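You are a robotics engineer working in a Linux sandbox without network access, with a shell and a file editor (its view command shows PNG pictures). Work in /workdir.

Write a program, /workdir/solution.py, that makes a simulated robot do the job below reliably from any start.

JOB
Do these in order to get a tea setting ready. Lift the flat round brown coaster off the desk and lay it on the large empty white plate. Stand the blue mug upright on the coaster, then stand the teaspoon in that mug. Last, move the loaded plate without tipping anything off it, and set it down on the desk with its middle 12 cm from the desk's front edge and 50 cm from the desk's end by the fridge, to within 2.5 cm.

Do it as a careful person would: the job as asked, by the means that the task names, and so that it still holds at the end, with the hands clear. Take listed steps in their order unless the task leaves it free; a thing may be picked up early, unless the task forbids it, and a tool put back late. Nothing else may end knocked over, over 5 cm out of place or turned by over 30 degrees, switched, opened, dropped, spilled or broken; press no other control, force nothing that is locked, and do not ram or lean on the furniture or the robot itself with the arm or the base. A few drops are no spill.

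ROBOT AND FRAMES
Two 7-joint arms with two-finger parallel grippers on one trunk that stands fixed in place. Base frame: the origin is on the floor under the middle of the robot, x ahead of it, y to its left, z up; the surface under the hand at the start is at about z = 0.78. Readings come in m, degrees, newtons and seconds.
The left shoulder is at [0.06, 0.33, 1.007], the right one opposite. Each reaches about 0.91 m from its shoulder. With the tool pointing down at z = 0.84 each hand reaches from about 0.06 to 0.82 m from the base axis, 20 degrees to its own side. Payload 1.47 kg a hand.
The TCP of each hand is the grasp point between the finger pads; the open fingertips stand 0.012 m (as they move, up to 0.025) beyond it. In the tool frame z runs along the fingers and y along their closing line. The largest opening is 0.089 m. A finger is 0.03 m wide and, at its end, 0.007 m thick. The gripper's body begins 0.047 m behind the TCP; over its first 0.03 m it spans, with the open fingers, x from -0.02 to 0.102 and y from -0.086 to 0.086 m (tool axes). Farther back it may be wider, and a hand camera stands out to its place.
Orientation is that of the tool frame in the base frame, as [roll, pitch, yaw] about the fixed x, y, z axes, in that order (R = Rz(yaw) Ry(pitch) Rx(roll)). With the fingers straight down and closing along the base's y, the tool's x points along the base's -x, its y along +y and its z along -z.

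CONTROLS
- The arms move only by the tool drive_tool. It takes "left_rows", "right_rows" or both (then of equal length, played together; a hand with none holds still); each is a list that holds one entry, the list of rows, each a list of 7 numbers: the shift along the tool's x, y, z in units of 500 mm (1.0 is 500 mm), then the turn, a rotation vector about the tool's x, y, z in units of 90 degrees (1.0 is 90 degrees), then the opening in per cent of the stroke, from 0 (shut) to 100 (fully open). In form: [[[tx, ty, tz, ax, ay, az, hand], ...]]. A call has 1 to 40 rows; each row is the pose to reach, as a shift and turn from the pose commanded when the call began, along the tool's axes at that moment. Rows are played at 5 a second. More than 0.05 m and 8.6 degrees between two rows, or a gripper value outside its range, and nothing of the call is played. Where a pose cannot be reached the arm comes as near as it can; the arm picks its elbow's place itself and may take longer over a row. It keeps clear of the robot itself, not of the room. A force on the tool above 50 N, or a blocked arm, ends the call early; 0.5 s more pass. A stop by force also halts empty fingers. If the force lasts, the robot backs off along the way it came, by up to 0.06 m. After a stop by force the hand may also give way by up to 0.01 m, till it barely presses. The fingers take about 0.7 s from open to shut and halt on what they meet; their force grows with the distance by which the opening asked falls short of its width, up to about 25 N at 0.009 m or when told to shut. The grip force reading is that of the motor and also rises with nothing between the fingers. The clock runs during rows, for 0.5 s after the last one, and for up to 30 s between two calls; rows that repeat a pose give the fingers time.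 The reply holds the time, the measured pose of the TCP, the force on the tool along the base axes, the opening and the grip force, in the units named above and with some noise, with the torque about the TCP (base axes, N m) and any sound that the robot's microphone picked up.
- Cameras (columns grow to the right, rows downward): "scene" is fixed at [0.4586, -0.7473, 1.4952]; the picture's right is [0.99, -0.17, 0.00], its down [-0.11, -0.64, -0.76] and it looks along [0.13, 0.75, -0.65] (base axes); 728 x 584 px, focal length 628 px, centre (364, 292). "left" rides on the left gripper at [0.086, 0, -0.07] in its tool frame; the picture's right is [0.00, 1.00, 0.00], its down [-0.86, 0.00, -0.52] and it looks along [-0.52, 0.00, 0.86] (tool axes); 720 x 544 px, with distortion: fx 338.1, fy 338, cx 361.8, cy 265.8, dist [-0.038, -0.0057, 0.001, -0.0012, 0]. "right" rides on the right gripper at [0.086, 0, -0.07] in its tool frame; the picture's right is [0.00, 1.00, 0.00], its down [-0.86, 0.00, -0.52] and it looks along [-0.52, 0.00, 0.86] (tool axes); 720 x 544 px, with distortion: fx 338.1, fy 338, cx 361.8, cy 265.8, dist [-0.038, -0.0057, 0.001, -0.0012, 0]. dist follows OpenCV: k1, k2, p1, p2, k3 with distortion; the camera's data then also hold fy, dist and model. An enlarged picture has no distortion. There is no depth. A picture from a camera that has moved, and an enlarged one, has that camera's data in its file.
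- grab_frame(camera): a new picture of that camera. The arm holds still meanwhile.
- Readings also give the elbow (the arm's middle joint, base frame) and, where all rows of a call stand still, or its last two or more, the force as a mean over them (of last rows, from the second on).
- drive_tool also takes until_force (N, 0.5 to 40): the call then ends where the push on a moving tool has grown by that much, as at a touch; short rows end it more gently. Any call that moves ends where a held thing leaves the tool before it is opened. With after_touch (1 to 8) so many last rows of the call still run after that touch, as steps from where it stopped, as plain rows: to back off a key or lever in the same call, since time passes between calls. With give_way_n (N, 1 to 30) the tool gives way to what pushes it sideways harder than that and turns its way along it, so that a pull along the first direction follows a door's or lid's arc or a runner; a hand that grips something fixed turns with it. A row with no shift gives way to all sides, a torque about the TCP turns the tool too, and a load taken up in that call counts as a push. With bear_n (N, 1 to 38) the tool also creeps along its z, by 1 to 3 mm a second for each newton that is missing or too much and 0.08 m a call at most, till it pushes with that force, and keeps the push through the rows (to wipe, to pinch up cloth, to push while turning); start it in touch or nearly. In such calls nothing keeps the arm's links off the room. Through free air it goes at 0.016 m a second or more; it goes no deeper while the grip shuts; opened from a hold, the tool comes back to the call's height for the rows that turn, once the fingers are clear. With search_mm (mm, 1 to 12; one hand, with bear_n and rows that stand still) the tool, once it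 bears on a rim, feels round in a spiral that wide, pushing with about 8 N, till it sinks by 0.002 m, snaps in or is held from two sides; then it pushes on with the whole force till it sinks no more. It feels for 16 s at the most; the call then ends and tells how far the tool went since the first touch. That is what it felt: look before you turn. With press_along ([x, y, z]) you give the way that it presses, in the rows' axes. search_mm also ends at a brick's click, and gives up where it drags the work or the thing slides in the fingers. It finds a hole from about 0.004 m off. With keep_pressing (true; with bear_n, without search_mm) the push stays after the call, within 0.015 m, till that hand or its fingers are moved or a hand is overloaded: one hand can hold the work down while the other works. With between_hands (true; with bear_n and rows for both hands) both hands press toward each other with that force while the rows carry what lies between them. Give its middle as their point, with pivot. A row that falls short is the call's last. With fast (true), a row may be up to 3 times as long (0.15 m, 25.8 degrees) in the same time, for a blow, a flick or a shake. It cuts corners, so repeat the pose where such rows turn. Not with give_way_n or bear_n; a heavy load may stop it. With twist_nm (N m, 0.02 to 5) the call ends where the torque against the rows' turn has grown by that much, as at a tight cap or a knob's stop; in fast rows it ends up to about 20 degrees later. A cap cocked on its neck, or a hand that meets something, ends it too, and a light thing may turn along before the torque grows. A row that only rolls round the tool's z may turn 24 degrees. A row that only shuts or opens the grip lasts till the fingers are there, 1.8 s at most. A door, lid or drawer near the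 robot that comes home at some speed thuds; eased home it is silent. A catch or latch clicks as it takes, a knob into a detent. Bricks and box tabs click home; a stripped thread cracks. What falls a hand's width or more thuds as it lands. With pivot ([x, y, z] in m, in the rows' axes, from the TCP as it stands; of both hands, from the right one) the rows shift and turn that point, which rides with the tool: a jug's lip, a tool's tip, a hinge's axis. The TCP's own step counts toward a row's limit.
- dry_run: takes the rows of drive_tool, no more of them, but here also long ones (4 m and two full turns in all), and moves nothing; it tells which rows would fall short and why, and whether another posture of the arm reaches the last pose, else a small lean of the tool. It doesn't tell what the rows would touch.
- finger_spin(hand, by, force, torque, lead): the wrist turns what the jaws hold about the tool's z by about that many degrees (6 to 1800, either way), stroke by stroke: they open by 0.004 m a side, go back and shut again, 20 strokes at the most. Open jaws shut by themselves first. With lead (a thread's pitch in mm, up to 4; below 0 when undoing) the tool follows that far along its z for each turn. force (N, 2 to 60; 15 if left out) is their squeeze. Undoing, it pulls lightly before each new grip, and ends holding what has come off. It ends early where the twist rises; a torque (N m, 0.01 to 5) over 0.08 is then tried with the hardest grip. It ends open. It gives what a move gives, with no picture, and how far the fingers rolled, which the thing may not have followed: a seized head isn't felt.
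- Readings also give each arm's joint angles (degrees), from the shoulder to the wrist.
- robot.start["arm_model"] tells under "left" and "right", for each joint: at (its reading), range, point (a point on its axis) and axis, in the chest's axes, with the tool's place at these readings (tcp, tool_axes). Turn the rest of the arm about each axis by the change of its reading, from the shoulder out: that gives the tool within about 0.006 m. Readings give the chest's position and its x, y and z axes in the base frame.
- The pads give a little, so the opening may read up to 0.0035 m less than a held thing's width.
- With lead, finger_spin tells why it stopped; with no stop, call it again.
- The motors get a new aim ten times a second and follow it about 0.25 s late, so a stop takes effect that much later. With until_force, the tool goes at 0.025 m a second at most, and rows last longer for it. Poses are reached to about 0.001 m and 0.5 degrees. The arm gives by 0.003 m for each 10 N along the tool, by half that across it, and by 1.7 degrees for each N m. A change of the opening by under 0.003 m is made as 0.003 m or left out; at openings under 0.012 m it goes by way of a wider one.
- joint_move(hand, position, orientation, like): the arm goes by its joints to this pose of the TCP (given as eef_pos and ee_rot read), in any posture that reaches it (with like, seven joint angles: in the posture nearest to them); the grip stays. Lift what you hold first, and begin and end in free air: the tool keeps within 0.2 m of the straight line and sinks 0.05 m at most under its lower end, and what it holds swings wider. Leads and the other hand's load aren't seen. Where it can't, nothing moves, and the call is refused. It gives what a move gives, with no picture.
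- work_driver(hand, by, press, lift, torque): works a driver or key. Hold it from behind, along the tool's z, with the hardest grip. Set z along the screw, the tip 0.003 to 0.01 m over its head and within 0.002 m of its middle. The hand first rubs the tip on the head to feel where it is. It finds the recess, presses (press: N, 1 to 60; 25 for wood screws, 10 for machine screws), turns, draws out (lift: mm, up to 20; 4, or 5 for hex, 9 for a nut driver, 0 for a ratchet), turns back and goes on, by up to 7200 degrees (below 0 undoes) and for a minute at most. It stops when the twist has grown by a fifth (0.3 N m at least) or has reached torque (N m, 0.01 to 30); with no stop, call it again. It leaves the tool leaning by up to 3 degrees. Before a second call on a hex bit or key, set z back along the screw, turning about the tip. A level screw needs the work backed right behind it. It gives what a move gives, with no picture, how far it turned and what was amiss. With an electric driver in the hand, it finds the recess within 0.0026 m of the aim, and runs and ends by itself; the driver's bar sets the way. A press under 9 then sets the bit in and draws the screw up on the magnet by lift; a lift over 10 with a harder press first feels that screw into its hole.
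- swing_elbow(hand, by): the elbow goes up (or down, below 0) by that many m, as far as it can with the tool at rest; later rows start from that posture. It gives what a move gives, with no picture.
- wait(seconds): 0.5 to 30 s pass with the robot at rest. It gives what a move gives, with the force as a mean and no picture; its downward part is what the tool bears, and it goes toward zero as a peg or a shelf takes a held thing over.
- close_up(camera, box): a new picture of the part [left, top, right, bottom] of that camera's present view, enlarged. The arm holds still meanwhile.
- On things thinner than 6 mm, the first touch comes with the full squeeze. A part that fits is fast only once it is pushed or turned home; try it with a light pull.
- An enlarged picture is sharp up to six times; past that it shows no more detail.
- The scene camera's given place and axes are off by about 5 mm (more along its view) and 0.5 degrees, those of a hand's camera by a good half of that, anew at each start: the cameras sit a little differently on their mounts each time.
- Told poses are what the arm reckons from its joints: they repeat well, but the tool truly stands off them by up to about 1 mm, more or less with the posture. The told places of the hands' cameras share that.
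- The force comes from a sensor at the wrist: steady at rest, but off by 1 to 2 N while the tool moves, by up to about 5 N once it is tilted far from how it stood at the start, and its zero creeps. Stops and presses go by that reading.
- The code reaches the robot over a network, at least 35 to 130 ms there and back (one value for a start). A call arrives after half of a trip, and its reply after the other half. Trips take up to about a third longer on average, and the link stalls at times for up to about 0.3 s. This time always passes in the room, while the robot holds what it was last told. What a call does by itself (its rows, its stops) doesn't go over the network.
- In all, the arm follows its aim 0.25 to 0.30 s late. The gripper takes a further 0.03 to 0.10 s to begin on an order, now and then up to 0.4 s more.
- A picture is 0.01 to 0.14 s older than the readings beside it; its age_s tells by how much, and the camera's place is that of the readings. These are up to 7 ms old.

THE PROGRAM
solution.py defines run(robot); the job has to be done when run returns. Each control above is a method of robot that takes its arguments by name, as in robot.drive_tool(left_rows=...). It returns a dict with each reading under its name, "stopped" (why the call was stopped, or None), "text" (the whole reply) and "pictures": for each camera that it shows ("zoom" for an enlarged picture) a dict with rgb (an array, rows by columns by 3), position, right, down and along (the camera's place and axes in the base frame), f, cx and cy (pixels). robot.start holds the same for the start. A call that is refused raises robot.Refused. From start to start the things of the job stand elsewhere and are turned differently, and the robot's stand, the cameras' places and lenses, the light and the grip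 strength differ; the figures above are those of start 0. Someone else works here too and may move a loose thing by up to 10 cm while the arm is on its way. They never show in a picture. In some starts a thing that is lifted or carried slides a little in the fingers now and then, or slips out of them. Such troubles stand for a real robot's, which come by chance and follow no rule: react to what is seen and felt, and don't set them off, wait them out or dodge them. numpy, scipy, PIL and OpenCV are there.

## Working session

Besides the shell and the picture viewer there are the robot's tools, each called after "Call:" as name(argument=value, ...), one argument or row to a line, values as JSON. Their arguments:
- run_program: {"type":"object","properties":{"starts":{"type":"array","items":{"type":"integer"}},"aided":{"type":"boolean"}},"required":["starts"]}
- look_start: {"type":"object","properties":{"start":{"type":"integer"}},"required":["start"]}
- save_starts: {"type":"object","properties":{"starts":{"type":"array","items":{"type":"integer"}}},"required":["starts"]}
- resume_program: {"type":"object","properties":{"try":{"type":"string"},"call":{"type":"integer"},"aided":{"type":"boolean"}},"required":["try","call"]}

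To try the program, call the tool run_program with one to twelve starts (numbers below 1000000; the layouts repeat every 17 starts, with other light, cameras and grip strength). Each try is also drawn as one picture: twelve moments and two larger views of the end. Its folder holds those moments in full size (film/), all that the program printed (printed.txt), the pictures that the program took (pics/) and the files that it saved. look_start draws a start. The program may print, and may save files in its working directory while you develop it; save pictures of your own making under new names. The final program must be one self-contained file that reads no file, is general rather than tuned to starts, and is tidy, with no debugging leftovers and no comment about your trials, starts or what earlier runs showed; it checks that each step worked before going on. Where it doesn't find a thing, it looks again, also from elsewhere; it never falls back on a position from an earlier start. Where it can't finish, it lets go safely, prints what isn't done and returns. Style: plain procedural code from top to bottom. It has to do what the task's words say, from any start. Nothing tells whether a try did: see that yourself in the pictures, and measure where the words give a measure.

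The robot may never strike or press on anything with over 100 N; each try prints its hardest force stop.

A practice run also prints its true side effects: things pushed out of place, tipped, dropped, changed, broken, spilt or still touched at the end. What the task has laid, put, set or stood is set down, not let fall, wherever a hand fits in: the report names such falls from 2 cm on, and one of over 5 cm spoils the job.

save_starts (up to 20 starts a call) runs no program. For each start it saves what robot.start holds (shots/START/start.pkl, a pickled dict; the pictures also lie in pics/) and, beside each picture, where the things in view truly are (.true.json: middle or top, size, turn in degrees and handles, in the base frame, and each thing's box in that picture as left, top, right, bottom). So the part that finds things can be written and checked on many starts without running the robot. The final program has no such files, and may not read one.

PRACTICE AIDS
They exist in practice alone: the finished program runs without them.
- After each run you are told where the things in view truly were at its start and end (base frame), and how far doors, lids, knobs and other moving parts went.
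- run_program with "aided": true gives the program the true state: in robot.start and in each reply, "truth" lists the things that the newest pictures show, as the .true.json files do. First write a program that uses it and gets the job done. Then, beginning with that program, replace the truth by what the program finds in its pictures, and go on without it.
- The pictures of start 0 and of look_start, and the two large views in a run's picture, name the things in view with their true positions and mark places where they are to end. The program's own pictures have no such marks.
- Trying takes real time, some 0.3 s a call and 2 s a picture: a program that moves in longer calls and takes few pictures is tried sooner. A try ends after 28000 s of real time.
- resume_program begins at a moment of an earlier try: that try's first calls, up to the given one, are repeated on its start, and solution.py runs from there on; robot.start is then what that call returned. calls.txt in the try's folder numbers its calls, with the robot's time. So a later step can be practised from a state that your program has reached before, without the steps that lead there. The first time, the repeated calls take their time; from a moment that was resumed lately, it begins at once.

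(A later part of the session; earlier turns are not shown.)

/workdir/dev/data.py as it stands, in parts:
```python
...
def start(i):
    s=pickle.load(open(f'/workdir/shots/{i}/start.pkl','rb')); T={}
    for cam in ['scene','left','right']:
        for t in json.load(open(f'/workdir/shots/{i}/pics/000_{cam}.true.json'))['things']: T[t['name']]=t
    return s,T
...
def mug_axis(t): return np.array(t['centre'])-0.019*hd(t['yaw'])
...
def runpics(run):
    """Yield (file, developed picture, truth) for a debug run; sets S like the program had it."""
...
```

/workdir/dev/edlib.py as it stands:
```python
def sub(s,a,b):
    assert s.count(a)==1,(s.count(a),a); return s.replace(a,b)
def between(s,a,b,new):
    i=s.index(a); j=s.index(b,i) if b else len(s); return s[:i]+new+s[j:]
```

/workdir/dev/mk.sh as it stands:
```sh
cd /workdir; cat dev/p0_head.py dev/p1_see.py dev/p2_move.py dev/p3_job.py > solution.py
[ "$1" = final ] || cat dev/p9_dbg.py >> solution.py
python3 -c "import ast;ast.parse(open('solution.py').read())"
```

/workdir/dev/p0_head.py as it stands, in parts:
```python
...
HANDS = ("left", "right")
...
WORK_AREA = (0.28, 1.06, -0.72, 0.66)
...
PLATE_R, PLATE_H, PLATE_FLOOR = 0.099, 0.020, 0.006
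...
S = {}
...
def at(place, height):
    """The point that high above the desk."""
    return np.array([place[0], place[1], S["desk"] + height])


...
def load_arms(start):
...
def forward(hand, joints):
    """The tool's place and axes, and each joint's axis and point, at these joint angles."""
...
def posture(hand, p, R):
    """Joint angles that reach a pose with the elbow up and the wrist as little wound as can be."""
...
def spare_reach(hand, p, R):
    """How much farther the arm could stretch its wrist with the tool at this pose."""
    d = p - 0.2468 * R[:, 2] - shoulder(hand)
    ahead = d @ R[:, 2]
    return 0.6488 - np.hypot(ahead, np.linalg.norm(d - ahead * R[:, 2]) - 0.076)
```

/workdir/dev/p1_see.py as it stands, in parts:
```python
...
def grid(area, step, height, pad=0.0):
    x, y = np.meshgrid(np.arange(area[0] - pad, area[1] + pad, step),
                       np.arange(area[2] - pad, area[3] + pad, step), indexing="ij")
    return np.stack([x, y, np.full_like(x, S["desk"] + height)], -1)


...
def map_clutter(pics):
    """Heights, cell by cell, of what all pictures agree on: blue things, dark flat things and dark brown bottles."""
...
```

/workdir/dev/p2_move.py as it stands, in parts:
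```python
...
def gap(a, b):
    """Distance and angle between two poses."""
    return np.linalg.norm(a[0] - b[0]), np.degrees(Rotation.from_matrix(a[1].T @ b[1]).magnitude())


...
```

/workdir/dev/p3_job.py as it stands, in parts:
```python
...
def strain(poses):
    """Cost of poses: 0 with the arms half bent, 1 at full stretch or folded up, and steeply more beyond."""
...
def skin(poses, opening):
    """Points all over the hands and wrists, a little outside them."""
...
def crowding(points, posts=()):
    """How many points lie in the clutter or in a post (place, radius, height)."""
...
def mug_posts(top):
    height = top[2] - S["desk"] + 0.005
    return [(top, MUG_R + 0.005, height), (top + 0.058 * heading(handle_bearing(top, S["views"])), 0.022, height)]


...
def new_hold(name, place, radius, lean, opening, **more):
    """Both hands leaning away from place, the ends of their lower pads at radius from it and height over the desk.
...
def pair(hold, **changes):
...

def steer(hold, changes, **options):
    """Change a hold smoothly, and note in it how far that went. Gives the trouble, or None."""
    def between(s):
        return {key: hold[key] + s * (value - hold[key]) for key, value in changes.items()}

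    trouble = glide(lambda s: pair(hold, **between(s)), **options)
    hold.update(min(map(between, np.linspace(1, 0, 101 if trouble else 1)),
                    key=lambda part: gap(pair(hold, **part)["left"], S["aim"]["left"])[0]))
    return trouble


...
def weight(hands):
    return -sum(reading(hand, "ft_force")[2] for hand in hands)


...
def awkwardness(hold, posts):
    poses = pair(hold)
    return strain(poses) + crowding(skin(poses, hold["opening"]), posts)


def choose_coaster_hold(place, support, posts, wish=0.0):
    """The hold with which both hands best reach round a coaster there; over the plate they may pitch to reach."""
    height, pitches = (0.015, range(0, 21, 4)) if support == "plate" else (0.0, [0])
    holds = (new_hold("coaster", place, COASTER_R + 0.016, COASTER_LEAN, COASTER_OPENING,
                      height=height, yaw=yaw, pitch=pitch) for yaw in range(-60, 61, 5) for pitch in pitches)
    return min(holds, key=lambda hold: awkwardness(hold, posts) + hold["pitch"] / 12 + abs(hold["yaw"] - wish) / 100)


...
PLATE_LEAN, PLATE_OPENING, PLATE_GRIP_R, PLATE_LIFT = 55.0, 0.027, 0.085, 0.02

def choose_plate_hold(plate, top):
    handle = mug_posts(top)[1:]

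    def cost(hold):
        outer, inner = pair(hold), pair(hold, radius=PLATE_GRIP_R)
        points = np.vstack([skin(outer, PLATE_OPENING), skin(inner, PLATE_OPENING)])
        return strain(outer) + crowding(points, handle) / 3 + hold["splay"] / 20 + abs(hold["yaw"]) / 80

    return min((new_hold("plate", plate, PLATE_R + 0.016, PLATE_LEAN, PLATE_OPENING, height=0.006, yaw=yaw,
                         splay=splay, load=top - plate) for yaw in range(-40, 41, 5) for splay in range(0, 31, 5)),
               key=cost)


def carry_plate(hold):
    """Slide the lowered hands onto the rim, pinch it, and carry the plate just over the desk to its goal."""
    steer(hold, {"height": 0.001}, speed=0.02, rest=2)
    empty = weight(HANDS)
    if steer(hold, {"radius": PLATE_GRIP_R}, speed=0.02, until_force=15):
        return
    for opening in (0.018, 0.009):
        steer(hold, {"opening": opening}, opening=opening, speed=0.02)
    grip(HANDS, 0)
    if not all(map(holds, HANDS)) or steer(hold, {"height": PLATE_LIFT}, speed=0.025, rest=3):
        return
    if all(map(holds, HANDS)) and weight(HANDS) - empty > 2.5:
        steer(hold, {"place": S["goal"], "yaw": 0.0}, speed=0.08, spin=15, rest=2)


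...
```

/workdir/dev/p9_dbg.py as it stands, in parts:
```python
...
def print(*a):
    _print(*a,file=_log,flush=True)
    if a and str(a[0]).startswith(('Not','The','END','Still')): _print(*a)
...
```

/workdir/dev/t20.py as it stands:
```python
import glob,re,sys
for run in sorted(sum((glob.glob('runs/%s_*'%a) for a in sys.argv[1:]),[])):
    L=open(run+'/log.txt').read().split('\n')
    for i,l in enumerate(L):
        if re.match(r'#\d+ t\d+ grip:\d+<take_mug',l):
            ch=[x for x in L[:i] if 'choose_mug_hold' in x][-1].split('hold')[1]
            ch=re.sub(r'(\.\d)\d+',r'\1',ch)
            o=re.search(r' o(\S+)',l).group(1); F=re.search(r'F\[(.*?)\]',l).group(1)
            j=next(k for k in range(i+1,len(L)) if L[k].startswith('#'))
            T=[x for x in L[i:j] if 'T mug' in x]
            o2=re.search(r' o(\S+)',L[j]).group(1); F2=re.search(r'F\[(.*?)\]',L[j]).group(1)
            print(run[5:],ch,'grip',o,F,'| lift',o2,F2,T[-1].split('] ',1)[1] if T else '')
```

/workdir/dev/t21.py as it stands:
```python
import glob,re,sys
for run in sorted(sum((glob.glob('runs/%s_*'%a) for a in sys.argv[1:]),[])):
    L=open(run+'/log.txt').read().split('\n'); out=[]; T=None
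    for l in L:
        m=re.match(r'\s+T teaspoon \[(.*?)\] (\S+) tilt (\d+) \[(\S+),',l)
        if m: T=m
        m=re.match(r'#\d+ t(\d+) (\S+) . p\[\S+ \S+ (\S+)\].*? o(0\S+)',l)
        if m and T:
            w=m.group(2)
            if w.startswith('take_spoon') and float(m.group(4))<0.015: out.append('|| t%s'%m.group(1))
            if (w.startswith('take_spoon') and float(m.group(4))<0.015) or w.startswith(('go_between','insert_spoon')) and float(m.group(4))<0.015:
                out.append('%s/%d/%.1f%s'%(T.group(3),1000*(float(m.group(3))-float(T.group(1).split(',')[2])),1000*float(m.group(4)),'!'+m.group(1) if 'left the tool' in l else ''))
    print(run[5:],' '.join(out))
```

```bash
cd /workdir; grep -v "rise:\|swing:\|see .* search" runs/022_start106/log.txt | sed -n '/choose_mug_hold/,/choose_spoon_way/p' | cut -c1-210 | head -70; echo; grep -v "rise:\|swing:\|see .* search" runs/022_start106/log.txt | sed -n '/choose_plate_hold/,$p' | cut -c1-250 | head -40
```

```text
   choose choose_mug_hold ('left', -10.298237051783348, 20, 1, 0.0)
   choose choose_mug_hold ('left', -10.298237051783348, 20, 1, 0.0)
#41 t61 travel:573<take_mug:950 l p[0.6239 0.2274 0.9828] F[0.3 0.0 0.2] o0.0360 q[9 0 1 136 -2 -2 2] 
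   see mug take_mug:954<stand_mug:1043 l #42 [0.736 0.211] 0.83 err [1 -3]
   see mug handle_bearing:703<take_mug:959 l #42 [0.736 0.211] 0.83 err [1 -3]
   see mug handle_bearing:703<take_mug:959 l #37 [0.740 0.207] 0.76 err [5 -6]
   see mug handle_bearing:703<take_mug:959 r #38 [0.733 0.198] 0.66 err [-2 -16]
   see mug handle_bearing:703<take_mug:959 s #39 [0.747 0.233] 0.59 err [12 19]
   choose choose_mug_hold ('left', -9.998039657156664, 20, 1, 0.0)
#43 t64 take_mug:964<stand_mug:1043 l p[0.7377 0.2441 0.9229] F[0.2 -0.2 0.0] o0.0360 q[6 30 1 90 1 40 -4] 
   see mug take_mug:954<stand_mug:1043 l #44 [0.733 0.214] 0.83 err [-2 -0]
#45 t66 take_mug:966<stand_mug:1043 l p[0.7343 0.2468 0.9066] F[0.0 0.1 0.2] o0.0360 q[6 30 1 92 1 37 -4] 
   see mug take_mug:954<stand_mug:1043 l #46 [0.735 0.212] 0.82 err [-0 -2]
#47 t68 take_mug:966<stand_mug:1043 l p[0.7366 0.2453 0.8736] F[0.0 0.1 0.2] o0.0360 q[6 33 1 94 1 33 -4] 
   see mug take_mug:969<stand_mug:1043 lr #49 [0.734 0.214] 0.85 err [-1 -0]
#50 t70 grip:520<take_mug:972 l p[0.7366 0.2458 0.8739] F[0.4 1.3 0.8] o0.0096 q[6 33 1 94 1 33 -4] 
      T mug [0.713, 0.2, 0.862] -135.0 tilt 0 [0.814, 0.91]
#51 t72 take_mug:974<stand_mug:1043 l p[0.7285 0.2463 0.9081] F[0.3 0.1 -3.3] o0.0092 q[6 29 1 94 1 37 -4] 
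   choose choose_mug_turn -41.97317775505766
   see plate carry_mug:985<stand_mug:1045 r #52 [0.432 -0.139] 0.89 err [4 -8]
      T mug [0.522, -0.021, 0.868] -175.0 tilt 7 [0.813, 0.923]
#53 t76 carry_mug:989<stand_mug:1045 l p[0.5618 0.0083 0.9170] F[0.3 0.0 -3.0] o0.0088 q[13 16 19 113 4 33 -24] 
   see mug carry_mug:991<stand_mug:1045 l #54 [0.537 -0.014] 0.79 err [-4 6]
   see plate drift:647<carry_mug:994 r #55 [0.431 -0.138] 0.90 err [3 -7]
      T mug [0.415, -0.151, 0.868] -175.0 tilt 7 [0.813, 0.924]
#56 t80 carry_mug:989<stand_mug:1045 l p[0.4546 -0.1211 0.9177] F[0.2 -0.1 -3.1] o0.0088 q[30 16 20 113 -8 32 2] 
   see mug carry_mug:991<stand_mug:1045 l #57 [0.429 -0.143] 0.83 err [-5 6]
   see plate drift:647<carry_mug:994 r #58 [0.431 -0.138] 0.89 err [3 -7]
      T mug [0.414, -0.15, 0.842] -175.0 tilt 7 [0.787, 0.897]
#59 t83 feel_down:530<let_go:1003 l p[0.4542 -0.1207 0.8911] F[0.0 0.2 -2.4] o0.0088 q[30 18 19 115 -9 28 3] STOP stopped in row 14 (left hand): the force on the tool changed by as much as was asked; the comman
      T mug [0.421, -0.155, 0.84] -171.0 tilt 0 [0.792, 0.887]
#60 t85 grip:520<let_go:1004 l p[0.4552 -0.1215 0.8910] F[0.6 0.0 0.0] o0.0364 q[30 19 19 115 -9 28 3] 
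#63 t92 travel:573<park:592 l p[0.4198 0.3805 1.1202] F[0.2 0.3 0.3] o0.0888 q[-20 -49 -1 147 33 52 -28] 
   see mug find_standing_mug:1011<stand_mug:1031 lrs #66 [0.441 -0.158] 0.66 err [1 -6]
#68 t96 travel:573<look_down:641 r p[0.3967 -0.1551 1.0299] F[0.1 0.8 -0.7] o0.0884 q[28 -43 -0 155 -0 37 0] 
   see plate inspect_setting:1020<stand_mug:1033 r #69 [0.430 -0.135] 0.87 err [2 -4]
   see mug inspect_setting:1020<stand_mug:1033 r #69 [0.440 -0.153] 0.82 err [-0 -1]
   choose streak_in_mug 0.10131073257499189
   see mug handle_bearing:703<stand_mug:1040 l #64 [0.437 -0.161] 0.79 err [-3 -9]
   see mug handle_bearing:703<stand_mug:1040 r #65 [0.443 -0.158] 0.66 err [3 -6]
   see mug handle_bearing:703<stand_mug:1040 s #66 [0.440 -0.143] 0.78 err [1 9]
   choose choose_mug_hold ('right', 24.372691204778214, 20, 1, 0.0)
   choose choose_mug_hold ('right', 24.372691204778214, 20, 1, 0.0)
#71 t99 travel:573<take_mug:950 r p[0.3347 -0.2057 0.9948] F[0.2 0.7 -1.3] o0.0364 q[3 -84 28 179 49 43 -30] 
   see mug take_mug:954<stand_mug:1043 r #72 [0.439 -0.156] 0.80 err [-0 -4]
   see mug handle_bearing:703<take_mug:959 r #72 [0.440 -0.155] 0.80 err [-0 -3]
   see mug handle_bearing:703<take_mug:959 l #64 [0.436 -0.160] 0.79 err [-4 -8]
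   see mug handle_bearing:703<take_mug:959 r #65 [0.442 -0.158] 0.66 err [2 -6]
   see mug handle_bearing:703<take_mug:959 s #66 [0.440 -0.143] 0.78 err [-0 9]
   choose choose_mug_hold ('right', 24.69959217574288, 20, 1, 0.0)
#73 t102 take_mug:964<stand_mug:1043 r p[0.4222 -0.1268 0.9353] F[0.1 0.4 -0.4] o0.0364 q[-20 -31 50 148 37 37 -22] 
   see mug take_mug:954<stand_mug:1043 r #74 [0.442 -0.153] 0.82 err [3 -1]
#75 t104 take_mug:966<stand_mug:1043 r p[0.4244 -0.1246 0.9186] F[0.1 0.5 -0.4] o0.0364 q[-22 -29 54 149 38 34 -22] 
   see mug take_mug:954<stand_mug:1043 r #76 [0.442 -0.152] 0.81 err [2 -0]
#77 t106 take_mug:966<stand_mug:1043 r p[0.4241 -0.1240 0.8856] F[0.3 0.5 -0.5] o0.0364 q[-24 -23 58 151 38 25 -22] 
   see mug take_mug:969<stand_mug:1043 rl #79 [0.441 -0.151] 0.82 err [1 1]
      T mug [0.424, -0.157, 0.84] -168.0 tilt 0 [0.792, 0.888]
#80 t108 grip:520<take_mug:972 r p[0.4242 -0.1236 0.8854] F[0.0 1.9 0.2] o0.0104 q[-24 -23 58 151 38 25 -22] 
      T mug [0.416, -0.16, 0.863] -169.0 tilt 1 [0.815, 0.911]
#81 t110 take_mug:974<stand_mug:1043 r p[0.4170 -0.1267 0.9084] F[0.1 0.7 -3.7] o0.0100 q[-20 -28 53 151 40 32 -23] 
   choose choose_mug_turn 1.9473041384702299
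   see plate carry_mug:985<stand_mug:1045 l #82 [0.427 -0.140] 0.61 err [-1 -9]
      T mug [0.416, -0.16, 0.872] -167.0 tilt 1 [0.824, 0.92]
#83 t111 carry_mug:989<stand_mug:1045 r p[0.4155 -0.1268 0.9175] F[0.1 0.4 -3.6] o0.0100 q[-19 -29 51 150 39 34 -25] 
   see mug carry_mug:991<stand_mug:1045 r #84 [0.436 -0.153] 0.83 err [1 3]
   see plate drift:647<carry_mug:994 l #85 [0.428 -0.142] 0.53 err [0 -11]
      T mug [0.413, -0.149, 0.872] -167.0 tilt 1 [0.824, 0.92]
#86 t112 carry_mug:989<stand_mug:1045 r p[0.4124 -0.1161 0.9176] F[-0.1 0.5 -3.5] o0.0100 q[-19 -30 52 150 39 34 -23] 
   see mug carry_mug:991<stand_mug:1045 r #87 [0.433 -0.143] 0.82 err [1 2]
   see plate drift:647<carry_mug:994 l #88 [0.428 -0.142] 0.59 err [0 -11]

   choose choose_plate_hold {'place': [0.43, -0.134, 0.78], 'height': 0.006, 'yaw': 40, 'splay': 0, 'pitch': 0.0, 'load': [0.003, -0.011, 0.088]}
#138 t197 travel:573<settle_pair:760 l p[0.3475 -0.0364 0.9300] F[0.5 -0.3 0.2] o0.0268 q[92 -15 -44 144 -153 10 -126] r p[0.5118 -0.2324 0.9306] F[-0.2 -0.7 -0.2] o0.0268 q[-8 31 2 90 35 102 -52] 
   see plate locate:753<settle_pair:763 lr #140 [0.433 -0.135] 0.56 err [5 -4]
#141 t202 settle_pair:766<move_plate:1201 l p[0.3510 -0.0376 0.8503] F[0.1 0.2 0.1] o0.0268 q[139 -28 -94 148 -156 29 -138] r p[0.5147 -0.2323 0.8500] F[-0.2 -0.9 -0.2] o0.0268 q[-7 38 2 92 34 94 -57] 
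   see mug's wall locate:751<settle_pair:763 lr #143 [0.432 -0.144] 0.83 
#144 t205 settle_pair:766<move_plate:1201 l p[0.3466 -0.0355 0.8210] F[1.0 -0.3 -0.1] o0.0268 q[146 -32 -102 150 -160 35 -137] r p[0.5106 -0.2306 0.8214] F[-0.1 -0.6 -0.2] o0.0268 q[-7 40 2 94 34 91 -59] 
#145 t207 feel_down:530<settle_pair:769 l p[0.3462 -0.0355 0.8121] F[0.3 0.1 0.4] o0.0268 q[149 -33 -105 150 -161 36 -137] STOP stopped in row 5 (left hand): the force on the tool changed by as much as was asked; the commanded pose now li
#146 t208 feel_down:530<settle_pair:769 r p[0.5107 -0.2309 0.8123] F[-0.2 -0.6 0.6] o0.0268 q[-7 41 2 94 34 90 -60] STOP stopped in row 5 (right hand): the force on the tool changed by as much as was asked; the commanded pose now l
   see mug's wall locate:751<settle_pair:773 lr #148 [0.431 -0.144] 0.87 
#149 t210 carry_plate:1174<move_plate:1202 l p[0.3461 -0.0354 0.8131] F[0.5 -0.1 -0.5] o0.0268 q[148 -33 -105 150 -161 36 -137] r p[0.5104 -0.2309 0.8134] F[-0.1 -0.6 -0.4] o0.0268 q[-7 41 2 94 34 90 -59] 
#150 t212 carry_plate:1176<move_plate:1202 l p[0.3651 -0.0585 0.8127] F[0.4 -0.4 0.4] o0.0268 q[155 -36 -110 144 -159 35 -140] r p[0.4912 -0.2073 0.8126] F[-0.3 -0.7 -0.4] o0.0268 q[-6 38 3 100 36 87 -59] 
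      T coaster [0.429, -0.138, 0.789] 140.0 tilt 0 [0.786, 0.792]
#151 t214 carry_plate:1179<move_plate:1202 l p[0.3637 -0.0564 0.8096] F[0.4 0.3 0.3] o0.0180 q[155 -36 -110 144 -159 36 -140] r p[0.4934 -0.2103 0.8093] F[-0.2 -0.5 -0.4] o0.0180 q[-6 38 3 99 35 87 -60] 
#152 t214 carry_plate:1179<move_plate:1202 l p[0.3623 -0.0541 0.8061] F[0.6 0.2 0.1] o0.0100 q[155 -36 -111 145 -160 36 -139] r p[0.4949 -0.2115 0.8058] F[-0.3 -0.4 -0.1] o0.0100 q[-6 39 3 99 35 87 -60] 
#153 t216 grip:520<carry_plate:1180 l p[0.3618 -0.0540 0.8052] F[-0.1 1.1 0.0] o0.0048 q[155 -36 -111 145 -160 36 -139] r p[0.4951 -0.2118 0.8053] F[0.5 -1.5 -0.1] o0.0048 q[-6 39 3 99 35 87 -60] 
      T coaster [0.429, -0.138, 0.808] 140.0 tilt 0 [0.805, 0.812]
      T side plate [0.429, -0.133, 0.809] 85.0 tilt 0 [0.799, 0.819]
      T mug [0.414, -0.15, 0.859] -168.0 tilt 0 [0.811, 0.906]
      T teaspoon [0.435, -0.127, 0.881] -101.0 tilt 66 [0.815, 0.948]
#154 t218 carry_plate:1181<move_plate:1202 l p[0.3620 -0.0546 0.8238] F[0.1 0.3 -2.9] o0.0048 q[152 -33 -107 145 -158 34 -139] r p[0.4952 -0.2123 0.8246] F[0.3 -1.3 -4.7] o0.0048 q[-6 37 3 99 35 88 -59] 
      T coaster [0.444, -0.002, 0.809] 119.0 tilt 0 [0.806, 0.813]
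      T side plate [0.445, 0.003, 0.81] 64.0 tilt 0 [0.799, 0.821]
      T mug [0.425, -0.008, 0.859] 171.0 tilt 0 [0.812, 0.907]
      T teaspoon [0.454, 0.006, 0.882] -123.0 tilt 66 [0.815, 0.949]
#155 t221 carry_plate:1184<move_plate:1202 l p[0.4112 0.0995 0.8253] F[0.4 4.6 -2.9] o0.0048 q[116 -57 -107 136 -177 -7 -174] r p[0.4787 -0.0951 0.8248] F[0.8 -5.0 -4.4] o0.0048 q[1 25 8 120 58 64 -51] 
      TXT left hand out of reach, approached as far as the arm can: row 13 (row 13: joint 5, 7 at its end (1 is at the shoulder); short by 0.007 m and 1.0 degrees)
      T coaster [0.445, -0.002, 0.807] 118.0 tilt 1 [0.803, 0.811]
      T side plate [0.446, 0.003, 0.808] 64.0 tilt 1 [0.795, 0.821]
      T mug [0.426, -0.008, 0.857] 171.0 tilt 1 [0.808, 0.906]
      T teaspoon [0.456, 0.005, 0.88] -125.0 tilt 67 [0.813, 0.947]
#156 t222 set_plate_down:1189<move_plate:1203 l p[0.4128 0.1000 0.8246] F[-0.1 5.8 -2.9] o0.0048 q[117 -57 -108 135 -176 -7 -174] r p[0.4788 -0.0949 0.8212] F[1.5 -6.2 -4.1] o0.0048 q[0 26 8 120 59 64 -51] 
      TXT left hand out of reach, approached as far as the arm can: row 2 (row 2: joint 5, 7 at its end (1 is at the shoulder); short by 0.005 m and 1.0 degrees)
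      T coaster [0.444, -0.003, 0.807] 118.0 tilt 4 [0.8, 0.813]
      T side plate [0.445, 0.003, 0.808] 64.0 tilt 4 [0.789, 0.826]
      T mug [0.422, -0.01, 0.856] 171.0 tilt 4 [0.804, 0.908]
      T teaspoon [0.448, 0.005, 0.88] -113.0 tilt 69 [0.812, 0.949]
#157 t224 set_plate_down:1191<move_plate:1203 l p[0.4118 0.0981 0.8250] F[-1.0 4.4 -3.6] o0.0088 q[117 -57 -108 135 -176 -8 -174] r p[0.4774 -0.0947 0.8243] F[1.9 -5.0 -4.3] o0.0088 q[1 25 8 121 59 64 -51] 
#158 t225 set_plate_down:1191<move_plate:1203 l p[0.4130 0.0950 0.8290] F[-1.3 4.5 -3.2] o0.0188 q[118 -56 -107 135 -176 -7 -174] r p[0.4766 -0.0923 0.8283] F[1.8 -5.1 -4.2] o0.0188 q[1 24 8 121 58 64 -50] 
#159 t226 set_plate_down:1191<move_plate:1203 l p[0.4139 0.0925 0.8325] F[-0.6 5.4 -3.0] o0.0280 q[118 -56 -107 135 -175 -8 -173] r p[0.4748 -0.0897 0.8311] F[1.8 -5.6 -4.4] o0.0280 q[1 24 9 121 59 64 -50] 
      T coaster [0.444, -0.003, 0.789] 119.0 tilt 0 [0.786, 0.792]
```

```bash
cd /workdir; python3 dev/t20.py 022; python3 dev/t21.py 022
```

```text
022_start100  ('right', 22.0, 50, -1, 0.0) grip 0.0095 -0.9 -0.4 1.2 | lift 0.0095 -0.1 0.2 -2.7 157.0 tilt 1 [0.812, 0.91]
022_start101  ('left', -24.3, 20, -1, 0.0) grip 0.0100 0.7 -1.4 0.7 | lift 0.0100 0.4 -0.2 -3.6 16.0 tilt 1 [0.814, 0.91]
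022_start102  ('left', 3.0, 60, 1, 0.0) grip 0.0088 3.3 0.9 2.8 | lift 0.0088 4.1 0.3 -1.0 -156.0 tilt 1 [0.814, 0.912]
022_start102  ('left', -22.4, 20, 1, 0.0) grip 0.0100 0.3 0.6 0.9 | lift 0.0100 0.8 0.0 -2.4 173.0 tilt 0 [0.814, 0.909]
022_start103  ('left', -21.1, 20, 1, 0.0) grip 0.0091 -0.7 -1.7 1.8 | lift 0.0091 -0.3 -0.1 -2.8 135.0 tilt 2 [0.811, 0.912]
022_start104  ('left', -0.8, 50, -1, 0.0) grip 0.0092 0.1 -1.6 2.2 | lift 0.0092 0.0 0.9 -2.6 22.0 tilt 1 [0.814, 0.911]
022_start105  ('left', -12.8, 20, -1, 0.0) grip 0.0092 0.7 1.1 0.3 | lift 0.0092 0.0 -0.3 -3.1 -12.0 tilt 0 [0.814, 0.91]
022_start106  ('left', -9.9, 20, 1, 0.0) grip 0.0096 0.4 1.3 0.8 | lift 0.0092 0.3 0.1 -3.3 -135.0 tilt 0 [0.814, 0.91]
022_start106  ('right', 24.6, 20, 1, 0.0) grip 0.0104 0.0 1.9 0.2 | lift 0.0100 0.1 0.7 -3.7 -169.0 tilt 1 [0.815, 0.911]
022_start107  ('left', -9.9, 20, 1, 0.0) grip 0.0093 1.1 -0.2 0.9 | lift 0.0093 0.2 -0.1 -3.3 -161.0 tilt 1 [0.813, 0.91]
022_start108  ('left', -9.5, 20, -1, 0.0) grip 0.0095 -0.9 0.1 3.2 | lift 0.0095 -0.6 0.2 -2.5 48.0 tilt 1 [0.813, 0.91]
022_start109  ('left', -26.1, 60, -1, 0.0) grip 0.0084 0.0 -1.0 2.4 | lift 0.0081 -0.2 -0.4 -3.3 92.0 tilt 2 [0.81, 0.91]
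022_start110  ('left', 10.7, 60, 1, 0.0) grip 0.0088 0.5 0.4 1.6 | lift 0.0080 0.0 0.0 -2.6 -152.0 tilt 2 [0.81, 0.911]
022_start111  ('left', -16.5, 20, -1, 0.0) grip 0.0091 0.1 -0.2 0.6 | lift 0.0091 0.3 0.5 -2.4 89.0 tilt 0 [0.814, 0.91]
022_start100 || t154 0/18/8.5 0/17/8.5 0/18/8.5 0/18/8.5 75/29/8.5 75/29/8.5 75/29/8.5 73/29/8.5
022_start101 || t120 3/18/8.5 3/18/8.5 3/18/8.5 75/29/8.5 75/29/8.5 75/29/8.5 74/29/8.5
022_start102 || t171 2/19/8.5 2/18/8.5 2/18/8.5 75/30/8.5 78/30/8.5 78/29/8.5 77/29/8.5
022_start103 || t121 0/17/8.7 0/17/8.7 0/18/8.7 77/33/8.4 77/33/8.4 77/32/8.4 76/33/8.4
022_start104 || t140 5/18/8.8 5/18/8.8 5/18/8.8 5/17/8.8 75/33/8.8 75/34/8.8 75/33/8.8 74/33/8.8
022_start105 || t153 0/17/8.3 0/17/8.3 0/17/8.3 0/17/8.3 75/29/8.3 75/28/8.3 75/29/8.3 74/28/8.3
022_start106 || t154 0/18/8.8 0/17/8.8 0/18/8.8 75/35/8.8 75/34/8.8 75/35/8.8 75/30/8.4
022_start107 || t128 0/18/8.4 0/18/8.4 0/19/8.4 0/19/8.4 75/28/8.4 75/29/8.4 75/30/8.4 74/29/8.4
022_start108 || t126 1/18/8.4 1/18/8.4 1/18/8.4 75/28/8.4 75/29/8.4 75/28/8.4 74/28/8.4
022_start109 || t126 0/18/8.4 0/18/8.4 1/18/8.4 1/18/8.4 75/31/8.4 75/30/8.4 75/31/8.4 75/31/8.4
022_start110 || t119 0/17/8.4 0/17/8.4 3/18/8.4 77/28/8.4 77/28/8.4 77/28/8.4 75/28/8.4
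022_start111 || t128 0/18/8.4 0/18/8.4 0/18/8.4 75/32/8.4 75/31/8.4 75/31/8.4 74/31/8.4
```

```bash
cd /workdir; grep -v "rise:\|swing:\|see .* search\|handle_bearing" runs/022_start102/log.txt | sed -n '/choose_mug_hold/,/choose_mug_turn/p' | cut -c1-150 | head -34; cat > dev/t23.py <<'EOF'
import sys,re,time
for f in('p0_head','p1_see','p2_move','p3_job','data'): exec(open(f'dev/{f}.py').read())
run='022_start106'
R=[r for r in runpics(run) if r[1]<138]
print([(r[0],r[1]) for r in R[-6:]])
S['views']=[r[2]() for r in R[-5:-2]]; S['clutter']=map_clutter(S['views']); T=R[-1][3]
pl=np.array(T['side plate']['centre']); top=at(mug_axis(T['mug']),0.107); handle=mug_posts(top)[1:]
print(handle)
for yaw in range(-20,41,10):
    hold=new_hold("plate", pl, PLATE_R + 0.016, PLATE_LEAN, PLATE_OPENING, height=0.006, yaw=yaw)
    outer, inner = pair(hold), pair(hold, radius=PLATE_GRIP_R)
    pts=np.vstack([skin(outer, PLATE_OPENING), skin(inner, PLATE_OPENING)])
    t0=time.time()
    q={h:posture(h,*outer[h]) for h in HANDS}; dt=time.time()-t0
    print(yaw,'strain %.2f'%strain(outer),'clutter',crowding(pts),'handle',crowding(pts,handle)-crowding(pts),[(np.round(q[h]).astype(int).tolist(),'%.1f'%(1000*gap(forward(h,q[h])[:2],outer[h])[0]),'%.2f'%spare_reach(h,*outer[h])) for h in HANDS],'%.2fs'%dt)
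print(S['arm']['left']['range'].tolist())
cv2.imwrite('dev/m.png',cv2.resize((S['clutter'][::-1,::-1]*255/0.06).clip(0,255).astype(np.uint8),None,fx=6,fy=6,interpolation=0))
EOF
python3 dev/t23.py
```

```text
   choose choose_mug_hold ('left', -11.560219096332244, 60, 1, 0.0)
   choose choose_mug_hold ('left', -11.560219096332244, 60, 1, 0.0)
#60 t85 travel:573<take_mug:950 l p[0.8176 0.1751 0.9843] F[3.4 -0.1 2.5] o0.0356 q[12 36 0 96 2 -12 -2] 
   see mug take_mug:954<stand_mug:1043 l #61 [0.937 0.144] 0.82 err [2 0]
   choose choose_mug_hold ('left', 3.0206443527995077, 60, 1, 0.0)
#62 t87 take_mug:964<stand_mug:1043 l p[0.9284 0.1762 0.9345] F[3.9 0.2 2.4] o0.0356 q[25 71 -32 48 14 9 20] 
   see mug take_mug:954<stand_mug:1043 l #63 [0.939 0.142] 0.84 err [4 -1]
#64 t89 take_mug:966<stand_mug:1043 l p[0.9307 0.1748 0.9179] F[4.0 0.1 2.4] o0.0356 q[24 73 -32 45 14 8 21] 
      LOW ELBOW left [0.3389, 0.2341, 1.0481]
   see mug take_mug:954<stand_mug:1043 l #65 [0.938 0.143] 0.83 err [4 -1]
#66 t91 take_mug:966<stand_mug:1043 l p[0.9304 0.1753 0.8844] F[4.2 0.3 2.5] o0.0356 q[24 77 -33 44 14 6 23] 
      LOW ELBOW left [0.3421, 0.2361, 1.0279]
   see mug take_mug:969<stand_mug:1043 lr #68 [0.935 0.146] 0.79 err [1 2]
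      T mug [0.919, 0.132, 0.828] -156.0 tilt 1 [0.78, 0.877]
#69 t93 grip:520<take_mug:972 l p[0.9302 0.1755 0.8845] F[3.3 0.9 2.8] o0.0088 q[24 77 -33 44 14 6 23] 
      LOW ELBOW left [0.3411, 0.2349, 1.028]
      T mug [0.91, 0.132, 0.863] -156.0 tilt 1 [0.814, 0.912]
#70 t96 take_mug:974<stand_mug:1043 l p[0.9219 0.1748 0.9193] F[4.1 0.3 -1.0] o0.0088 q[26 70 -32 52 14 6 20] 
   choose choose_mug_turn -36.56726678637139
   choose choose_mug_hold ('left', -22.132659653600292, 20, 1, 0.0)
   choose choose_mug_hold ('left', -22.132659653600292, 20, 1, 0.0)
#84 t114 travel:573<take_mug:950 l p[0.6352 0.0959 0.9830] F[1.9 -0.3 1.7] o0.0364 q[20 8 2 126 -2 0 2] 
   see mug take_mug:954<stand_mug:1043 l #85 [0.744 0.048] 0.81 err [2 1]
   choose choose_mug_hold ('left', -22.41634534784226, 20, 1, 0.0)
#86 t117 take_mug:964<stand_mug:1043 l p[0.7531 0.0804 0.9235] F[0.5 0.0 0.9] o0.0364 q[19 42 1 71 1 47 -3] 
   see mug take_mug:954<stand_mug:1043 l #87 [0.745 0.050] 0.81 err [2 3]
#88 t118 take_mug:966<stand_mug:1043 l p[0.7538 0.0814 0.9062] F[0.7 -0.1 0.8] o0.0364 q[19 43 1 72 1 45 -3] 
   see mug take_mug:954<stand_mug:1043 l #89 [0.744 0.049] 0.80 err [2 2]
#90 t121 take_mug:966<stand_mug:1043 l p[0.7530 0.0816 0.8737] F[0.7 -0.1 0.8] o0.0364 q[19 45 1 74 1 41 -3] 
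   see mug take_mug:969<stand_mug:1043 lr #92 [0.745 0.050] 0.80 err [2 3]
#93 t123 grip:520<take_mug:972 l p[0.7531 0.0818 0.8740] F[0.3 0.6 0.9] o0.0100 q[19 45 1 75 1 41 -3] 
      T mug [0.718, 0.052, 0.862] 173.0 tilt 0 [0.814, 0.909]
#94 t125 take_mug:974<stand_mug:1043 l p[0.7465 0.0841 0.9082] F[0.8 0.0 -2.4] o0.0100 q[19 41 1 75 0 44 -3] 
   choose choose_mug_turn -11.14262753449293
[('141_left', 119), ('150_left', 127), ('151_right', 128), ('152_scene', 129), ('155_right', 132), ('158_right', 135)]
[(array([ 0.37548933, -0.16073743,  0.887     ]), 0.022, np.float64(0.11199999999999999))]
-20 strain 0.76 clutter 3 handle 0 [([20, 30, 1, 115, 68, 61, -49], '0.0', '0.22'), ([-15, -1, 0, 159, 80, 56, -64], '0.0', '0.44')] 0.03s
-10 strain 0.06 clutter 3 handle 0 [([23, 23, 1, 126, 80, 54, -52], '0.0', '0.27'), ([-16, 7, 0, 150, 69, 61, -63], '0.0', '0.38')] 0.03s
0 strain 0.00 clutter 5 handle 0 [([27, 17, 0, 135, 95, 47, -56], '0.0', '0.32'), ([-16, 14, 0, 139, 60, 65, -62], '0.0', '0.33')] 0.03s
10 strain 0.00 clutter 5 handle 0 [([33, 12, 0, 142, 113, 41, -61], '0.0', '0.37'), ([-14, 21, 1, 129, 52, 71, -60], '0.0', '0.27')] 0.04s
20 strain 0.17 clutter 4 handle 0 [([39, 9, 0, 146, 133, 35, -68], '0.0', '0.39'), ([-12, 27, 1, 118, 46, 77, -60], '0.0', '0.22')] 0.04s
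30 strain 0.29 clutter 3 handle 0 [([46, 7, 0, 148, 158, 31, -79], '0.0', '0.40'), ([-9, 34, 1, 106, 40, 83, -60], '0.0', '0.17')] 0.03s
40 strain 0.29 clutter 1 handle 0 [([-29, 28, 74, 150, -163, 35, -130], '0.3', '0.40'), ([-6, 41, 1, 94, 35, 90, -60], '0.0', '0.13')] 0.05s
[[-175.0, 175.0], [-116.0, 118.0], [-175.0, 175.0], [-3.0, 181.0], [-175.0, 175.0], [-95.0, 178.0], [-175.0, 175.0]]
```

View /workdir/dev/m.png

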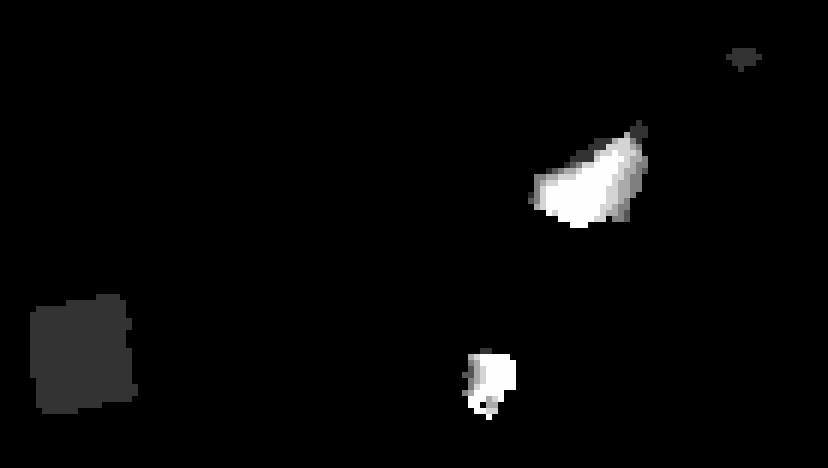

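```bash
cd /workdir; sed -n '/^#70 /,/^#77 /p' runs/022_start102/log.txt | cut -c1-150; cat > /tmp/ed.py <<'EOF'
exec(open('dev/edlib.py').read())
s=open('dev/p3_job.py').read()
s=sub(s,'''def steer(hold''','''def best_hold(holds, cost):
    """The cheapest hold that leaves the arms' rolling joints room to either side."""
    ranked = sorted(holds, key=cost)
    for hold in ranked[:20]:
        if all(np.abs(posture(hand, p, R)[[2, 4, 6]]).max() < 130 for hand, (p, R) in pair(hold).items()):
            return hold
    return ranked[0]


def steer(hold''')
s=sub(s,'''    return min(holds, key=lambda hold: awkwardness(hold, posts) + hold["pitch"] / 12 + abs(hold["yaw"] - wish) / 100)''',
'''    return best_hold(holds, lambda hold: awkwardness(hold, posts) + hold["pitch"] / 12 + abs(hold["yaw"] - wish) / 100)''')
s=between(s,'def choose_plate_hold','def carry_plate','''def choose_plate_hold(plate, top):
    """The hold that reaches the plate's rim with the fingers clear of the mug's handle; the mug is no clutter here."""
    S["clutter"] *= np.linalg.norm(grid(WORK_AREA, 0.01, 0) - at(plate, 0), axis=-1) > PLATE_R
    handle = mug_posts(top)[1:]

    def cost(hold):
        outer, inner = pair(hold), pair(hold, radius=PLATE_GRIP_R)
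        points = np.vstack([skin(outer, PLATE_OPENING), skin(inner, PLATE_OPENING)])
        return strain(outer) + crowding(points, handle) / 3 + hold["splay"] / 20 + abs(hold["yaw"]) / 80

    holds = (new_hold("plate", plate, PLATE_R + 0.016, PLATE_LEAN, PLATE_OPENING, height=0.006, yaw=yaw, splay=splay,
                      load=top - plate) for yaw in range(-40, 41, 5) for splay in range(0, 31, 5))
    return best_hold(holds, cost)


''')
s=sub(s,'''    if all(map(holds, HANDS)) and weight(HANDS) - empty > 2.5:
        steer(hold, {"place": S["goal"], "yaw": 0.0}, speed=0.08, spin=15, rest=2)
''','''    if not all(map(holds, HANDS)) or weight(HANDS) - empty < 2.5:
        return
    taken = dict(hold)
    if steer(hold, {"place": S["goal"], "yaw": 0.0}, speed=0.08, spin=15, rest=2) == "fell short":
        steer(hold, {key: (taken[key] + hold[key]) / 2 for key in ("place", "yaw")}, speed=0.08, spin=15, rest=2)
''')
s=s.replace('''    holds = (new_hold(''','''    choices = (new_hold(''').replace('best_hold(holds,','best_hold(choices,').replace('sorted(holds,','sorted(choices,')
s=sub(s,'''                      height=height, yaw=yaw, pitch=pitch) for''','''                        height=height, yaw=yaw, pitch=pitch) for''')
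s=sub(s,'''                      load=top - plate) for''','''                        load=top - plate) for''')
s=sub(s,'''    return best_hold(choices, lambda hold: awkwardness(hold, posts) + hold["pitch"] / 12 + abs(hold["yaw"] - wish) / 100)''',
'''    return best_hold(choices, lambda h: awkwardness(h, posts) + h["pitch"] / 12 + abs(h["yaw"] - wish) / 100)''')
open('dev/p3_job.py','w').write(s)
EOF
python3 /tmp/ed.py; sh dev/mk.sh; cat > dev/t24.py <<'EOF'
for f in('p0_head','p1_see','p2_move','p3_job','data'): exec(open(f'dev/{f}.py').read())
import time
s,T=start(0); S.update(desk=0.78); load_arms(s); S['clutter']=np.zeros(grid(WORK_AREA,0.01,0).shape[:2])
mug_posts=lambda top:[]
for x in (0.42,0.46,0.52,0.6,0.7,0.8):
    row=[]
    for y in (-0.25,-0.15,-0.05,0.05,0.15,0.25):
        p=np.array([x,y,0.78]); t0=time.time()
        g=choose_plate_hold(p,p); h=choose_coaster_hold(p,'plate',[])
        w=lambda h:max(np.abs(posture(k,*v)[[2,4,6]]).max() for k,v in pair(h).items())
        row.append('P%3d/%2d:%3d C%3d/%2d:%3d'%(g['yaw'],g['splay'],w(g),h['yaw'],h['pitch'],w(h)))
    print(x,' | '.join(row),'%.1fs'%(time.time()-t0))
EOF
python3 dev/t24.py
```

```text
#70 t96 take_mug:974<stand_mug:1043 l p[0.9219 0.1748 0.9193] F[4.1 0.3 -1.0] o0.0088 q[26 70 -32 52 14 6 20] 
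   choose choose_mug_turn -36.56726678637139
   see plate carry_mug:985<stand_mug:1045 r #71 [0.593 -0.021] 0.91 err [-1 4]
      T mug [0.724, 0.05, 0.865] 171.0 tilt 2 [0.816, 0.915]
#72 t98 carry_mug:989<stand_mug:1045 l p[0.7558 0.0823 0.9288] F[2.5 -0.3 -0.3] o0.0048 q[-11 42 31 104 -23 -17 -6] 
   see mug carry_mug:991<stand_mug:1045 l #73 [0.743 0.054] 0.80 err [0 7]
   see plate drift:647<carry_mug:994 r #74 [0.594 -0.020] 0.90 err [-0 5]
      T mug [0.724, 0.05, 0.828] 171.0 tilt 1 [0.779, 0.876]
#75 t103 feel_down:530<let_go:1003 l p[0.7555 0.0825 0.8906] F[2.5 -0.3 0.2] o0.0048 q[-9 47 28 103 -22 -21 -8] STOP stopped in row 18 (left hand): th
#76 t104 grip:520<let_go:1004 l p[0.7555 0.0827 0.8904] F[2.5 -0.3 2.4] o0.0360 q[-9 47 28 103 -23 -21 -8] 
#77 t106 rise:549<travel:566 l p[0.7548 0.0825 1.0306] F[2.4 -0.5 2.2] o0.0360 q[-21 34 44 102 -24 -5 -4] 
0.42 P  0/ 0:104 C  0/ 0: 41 | P  0/ 0: 97 C  0/ 0: 51 | P  0/ 0: 86 C  0/ 0: 54 | P  0/ 0: 86 C  0/ 0: 54 | P  0/ 0: 97 C  0/ 0: 51 | P  0/ 0:104 C  0/ 0: 41 0.3s
0.46 P  0/ 0: 98 C  0/ 0: 39 | P  0/ 0: 92 C  0/ 0: 47 | P  0/ 0: 82 C  0/ 0: 51 | P  0/ 0: 82 C  0/ 0: 51 | P  0/ 0: 92 C  0/ 0: 47 | P  0/ 0: 98 C  0/ 0: 39 0.3s
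0.52 P  0/ 0: 90 C  0/ 0: 36 | P  0/ 0: 85 C  0/ 0: 42 | P  0/ 0: 78 C  0/ 0: 45 | P  0/ 0: 78 C  0/ 0: 45 | P  0/ 0: 85 C  0/ 0: 42 | P  0/ 0: 90 C  0/ 0: 36 0.3s
0.6 P  0/ 0: 79 C  0/ 0: 34 | P  0/ 0: 77 C  0/ 0: 37 | P  0/ 0: 71 C  0/ 0: 39 | P  0/ 0: 71 C  0/ 0: 39 | P  0/ 0: 77 C  0/ 0: 37 | P  0/ 0: 79 C  0/ 0: 34 0.4s
0.7 P  0/ 5: 70 C 15/ 4: 39 | P  0/ 0: 66 C 10/ 0: 29 | P  0/ 0: 63 C  0/ 0: 33 | P  0/ 0: 63 C  0/ 0: 33 | P  0/ 0: 66 C-10/ 0: 29 | P  0/ 5: 70 C-15/ 4: 39 0.3s
0.8 P  0/20: 66 C 15/20: 43 | P  0/15: 68 C 10/20: 37 | P  0/10: 63 C  5/16: 33 | P  0/10: 63 C -5/16: 33 | P  0/15: 68 C-10/20: 37 | P  0/20: 66 C-15/20: 43 0.4s
```

```bash
cd /workdir; ls; ls dev; wc -l dev/p*.py; cat dev/mk.sh
```

```text
dev
pics
runs
shots
solution.py
start0
base.py
data.py
e1.py
e2.py
e3.py
e4.py
edlib.py
left0.png
left1.png
left2.png
lg.sh
m.png
mask0left.png
mask0right.png
mask0scene.png
mask1left.png
mask1right.png
mask1scene.png
mask2left.png
mask2right.png
mask2scene.png
mk.sh
mont.py
old
ov.py
p0_head.py
p1_see.py
p2_move.py
p3_job.py
p9_dbg.py
pic.py
right0.png
right1.png
right2.png
scene0.png
scene1.png
scene2.png
sum.py
t1.py
t10.py
t11.py
t12.py
t13.py
t14.py
t15.py
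t16.py
t17.py
t18.py
t19.py
t2.py
t20.py
t21.py
t22.py
t23.py
t24.py
t3.py
t4.py
t5.py
t6.py
t7.py
t8.py
t9.py
x0.py
x1.py
x2.py
x3.py
  146 dev/p0_head.py
  294 dev/p1_see.py
  226 dev/p2_move.py
  587 dev/p3_job.py
   66 dev/p9_dbg.py
   12 dev/pic.py
 1331 total
cd /workdir; cat dev/p0_head.py dev/p1_see.py dev/p2_move.py dev/p3_job.py > solution.py
[ "$1" = final ] || cat dev/p9_dbg.py >> solution.py
python3 -c "import ast;ast.parse(open('solution.py').read())"
```

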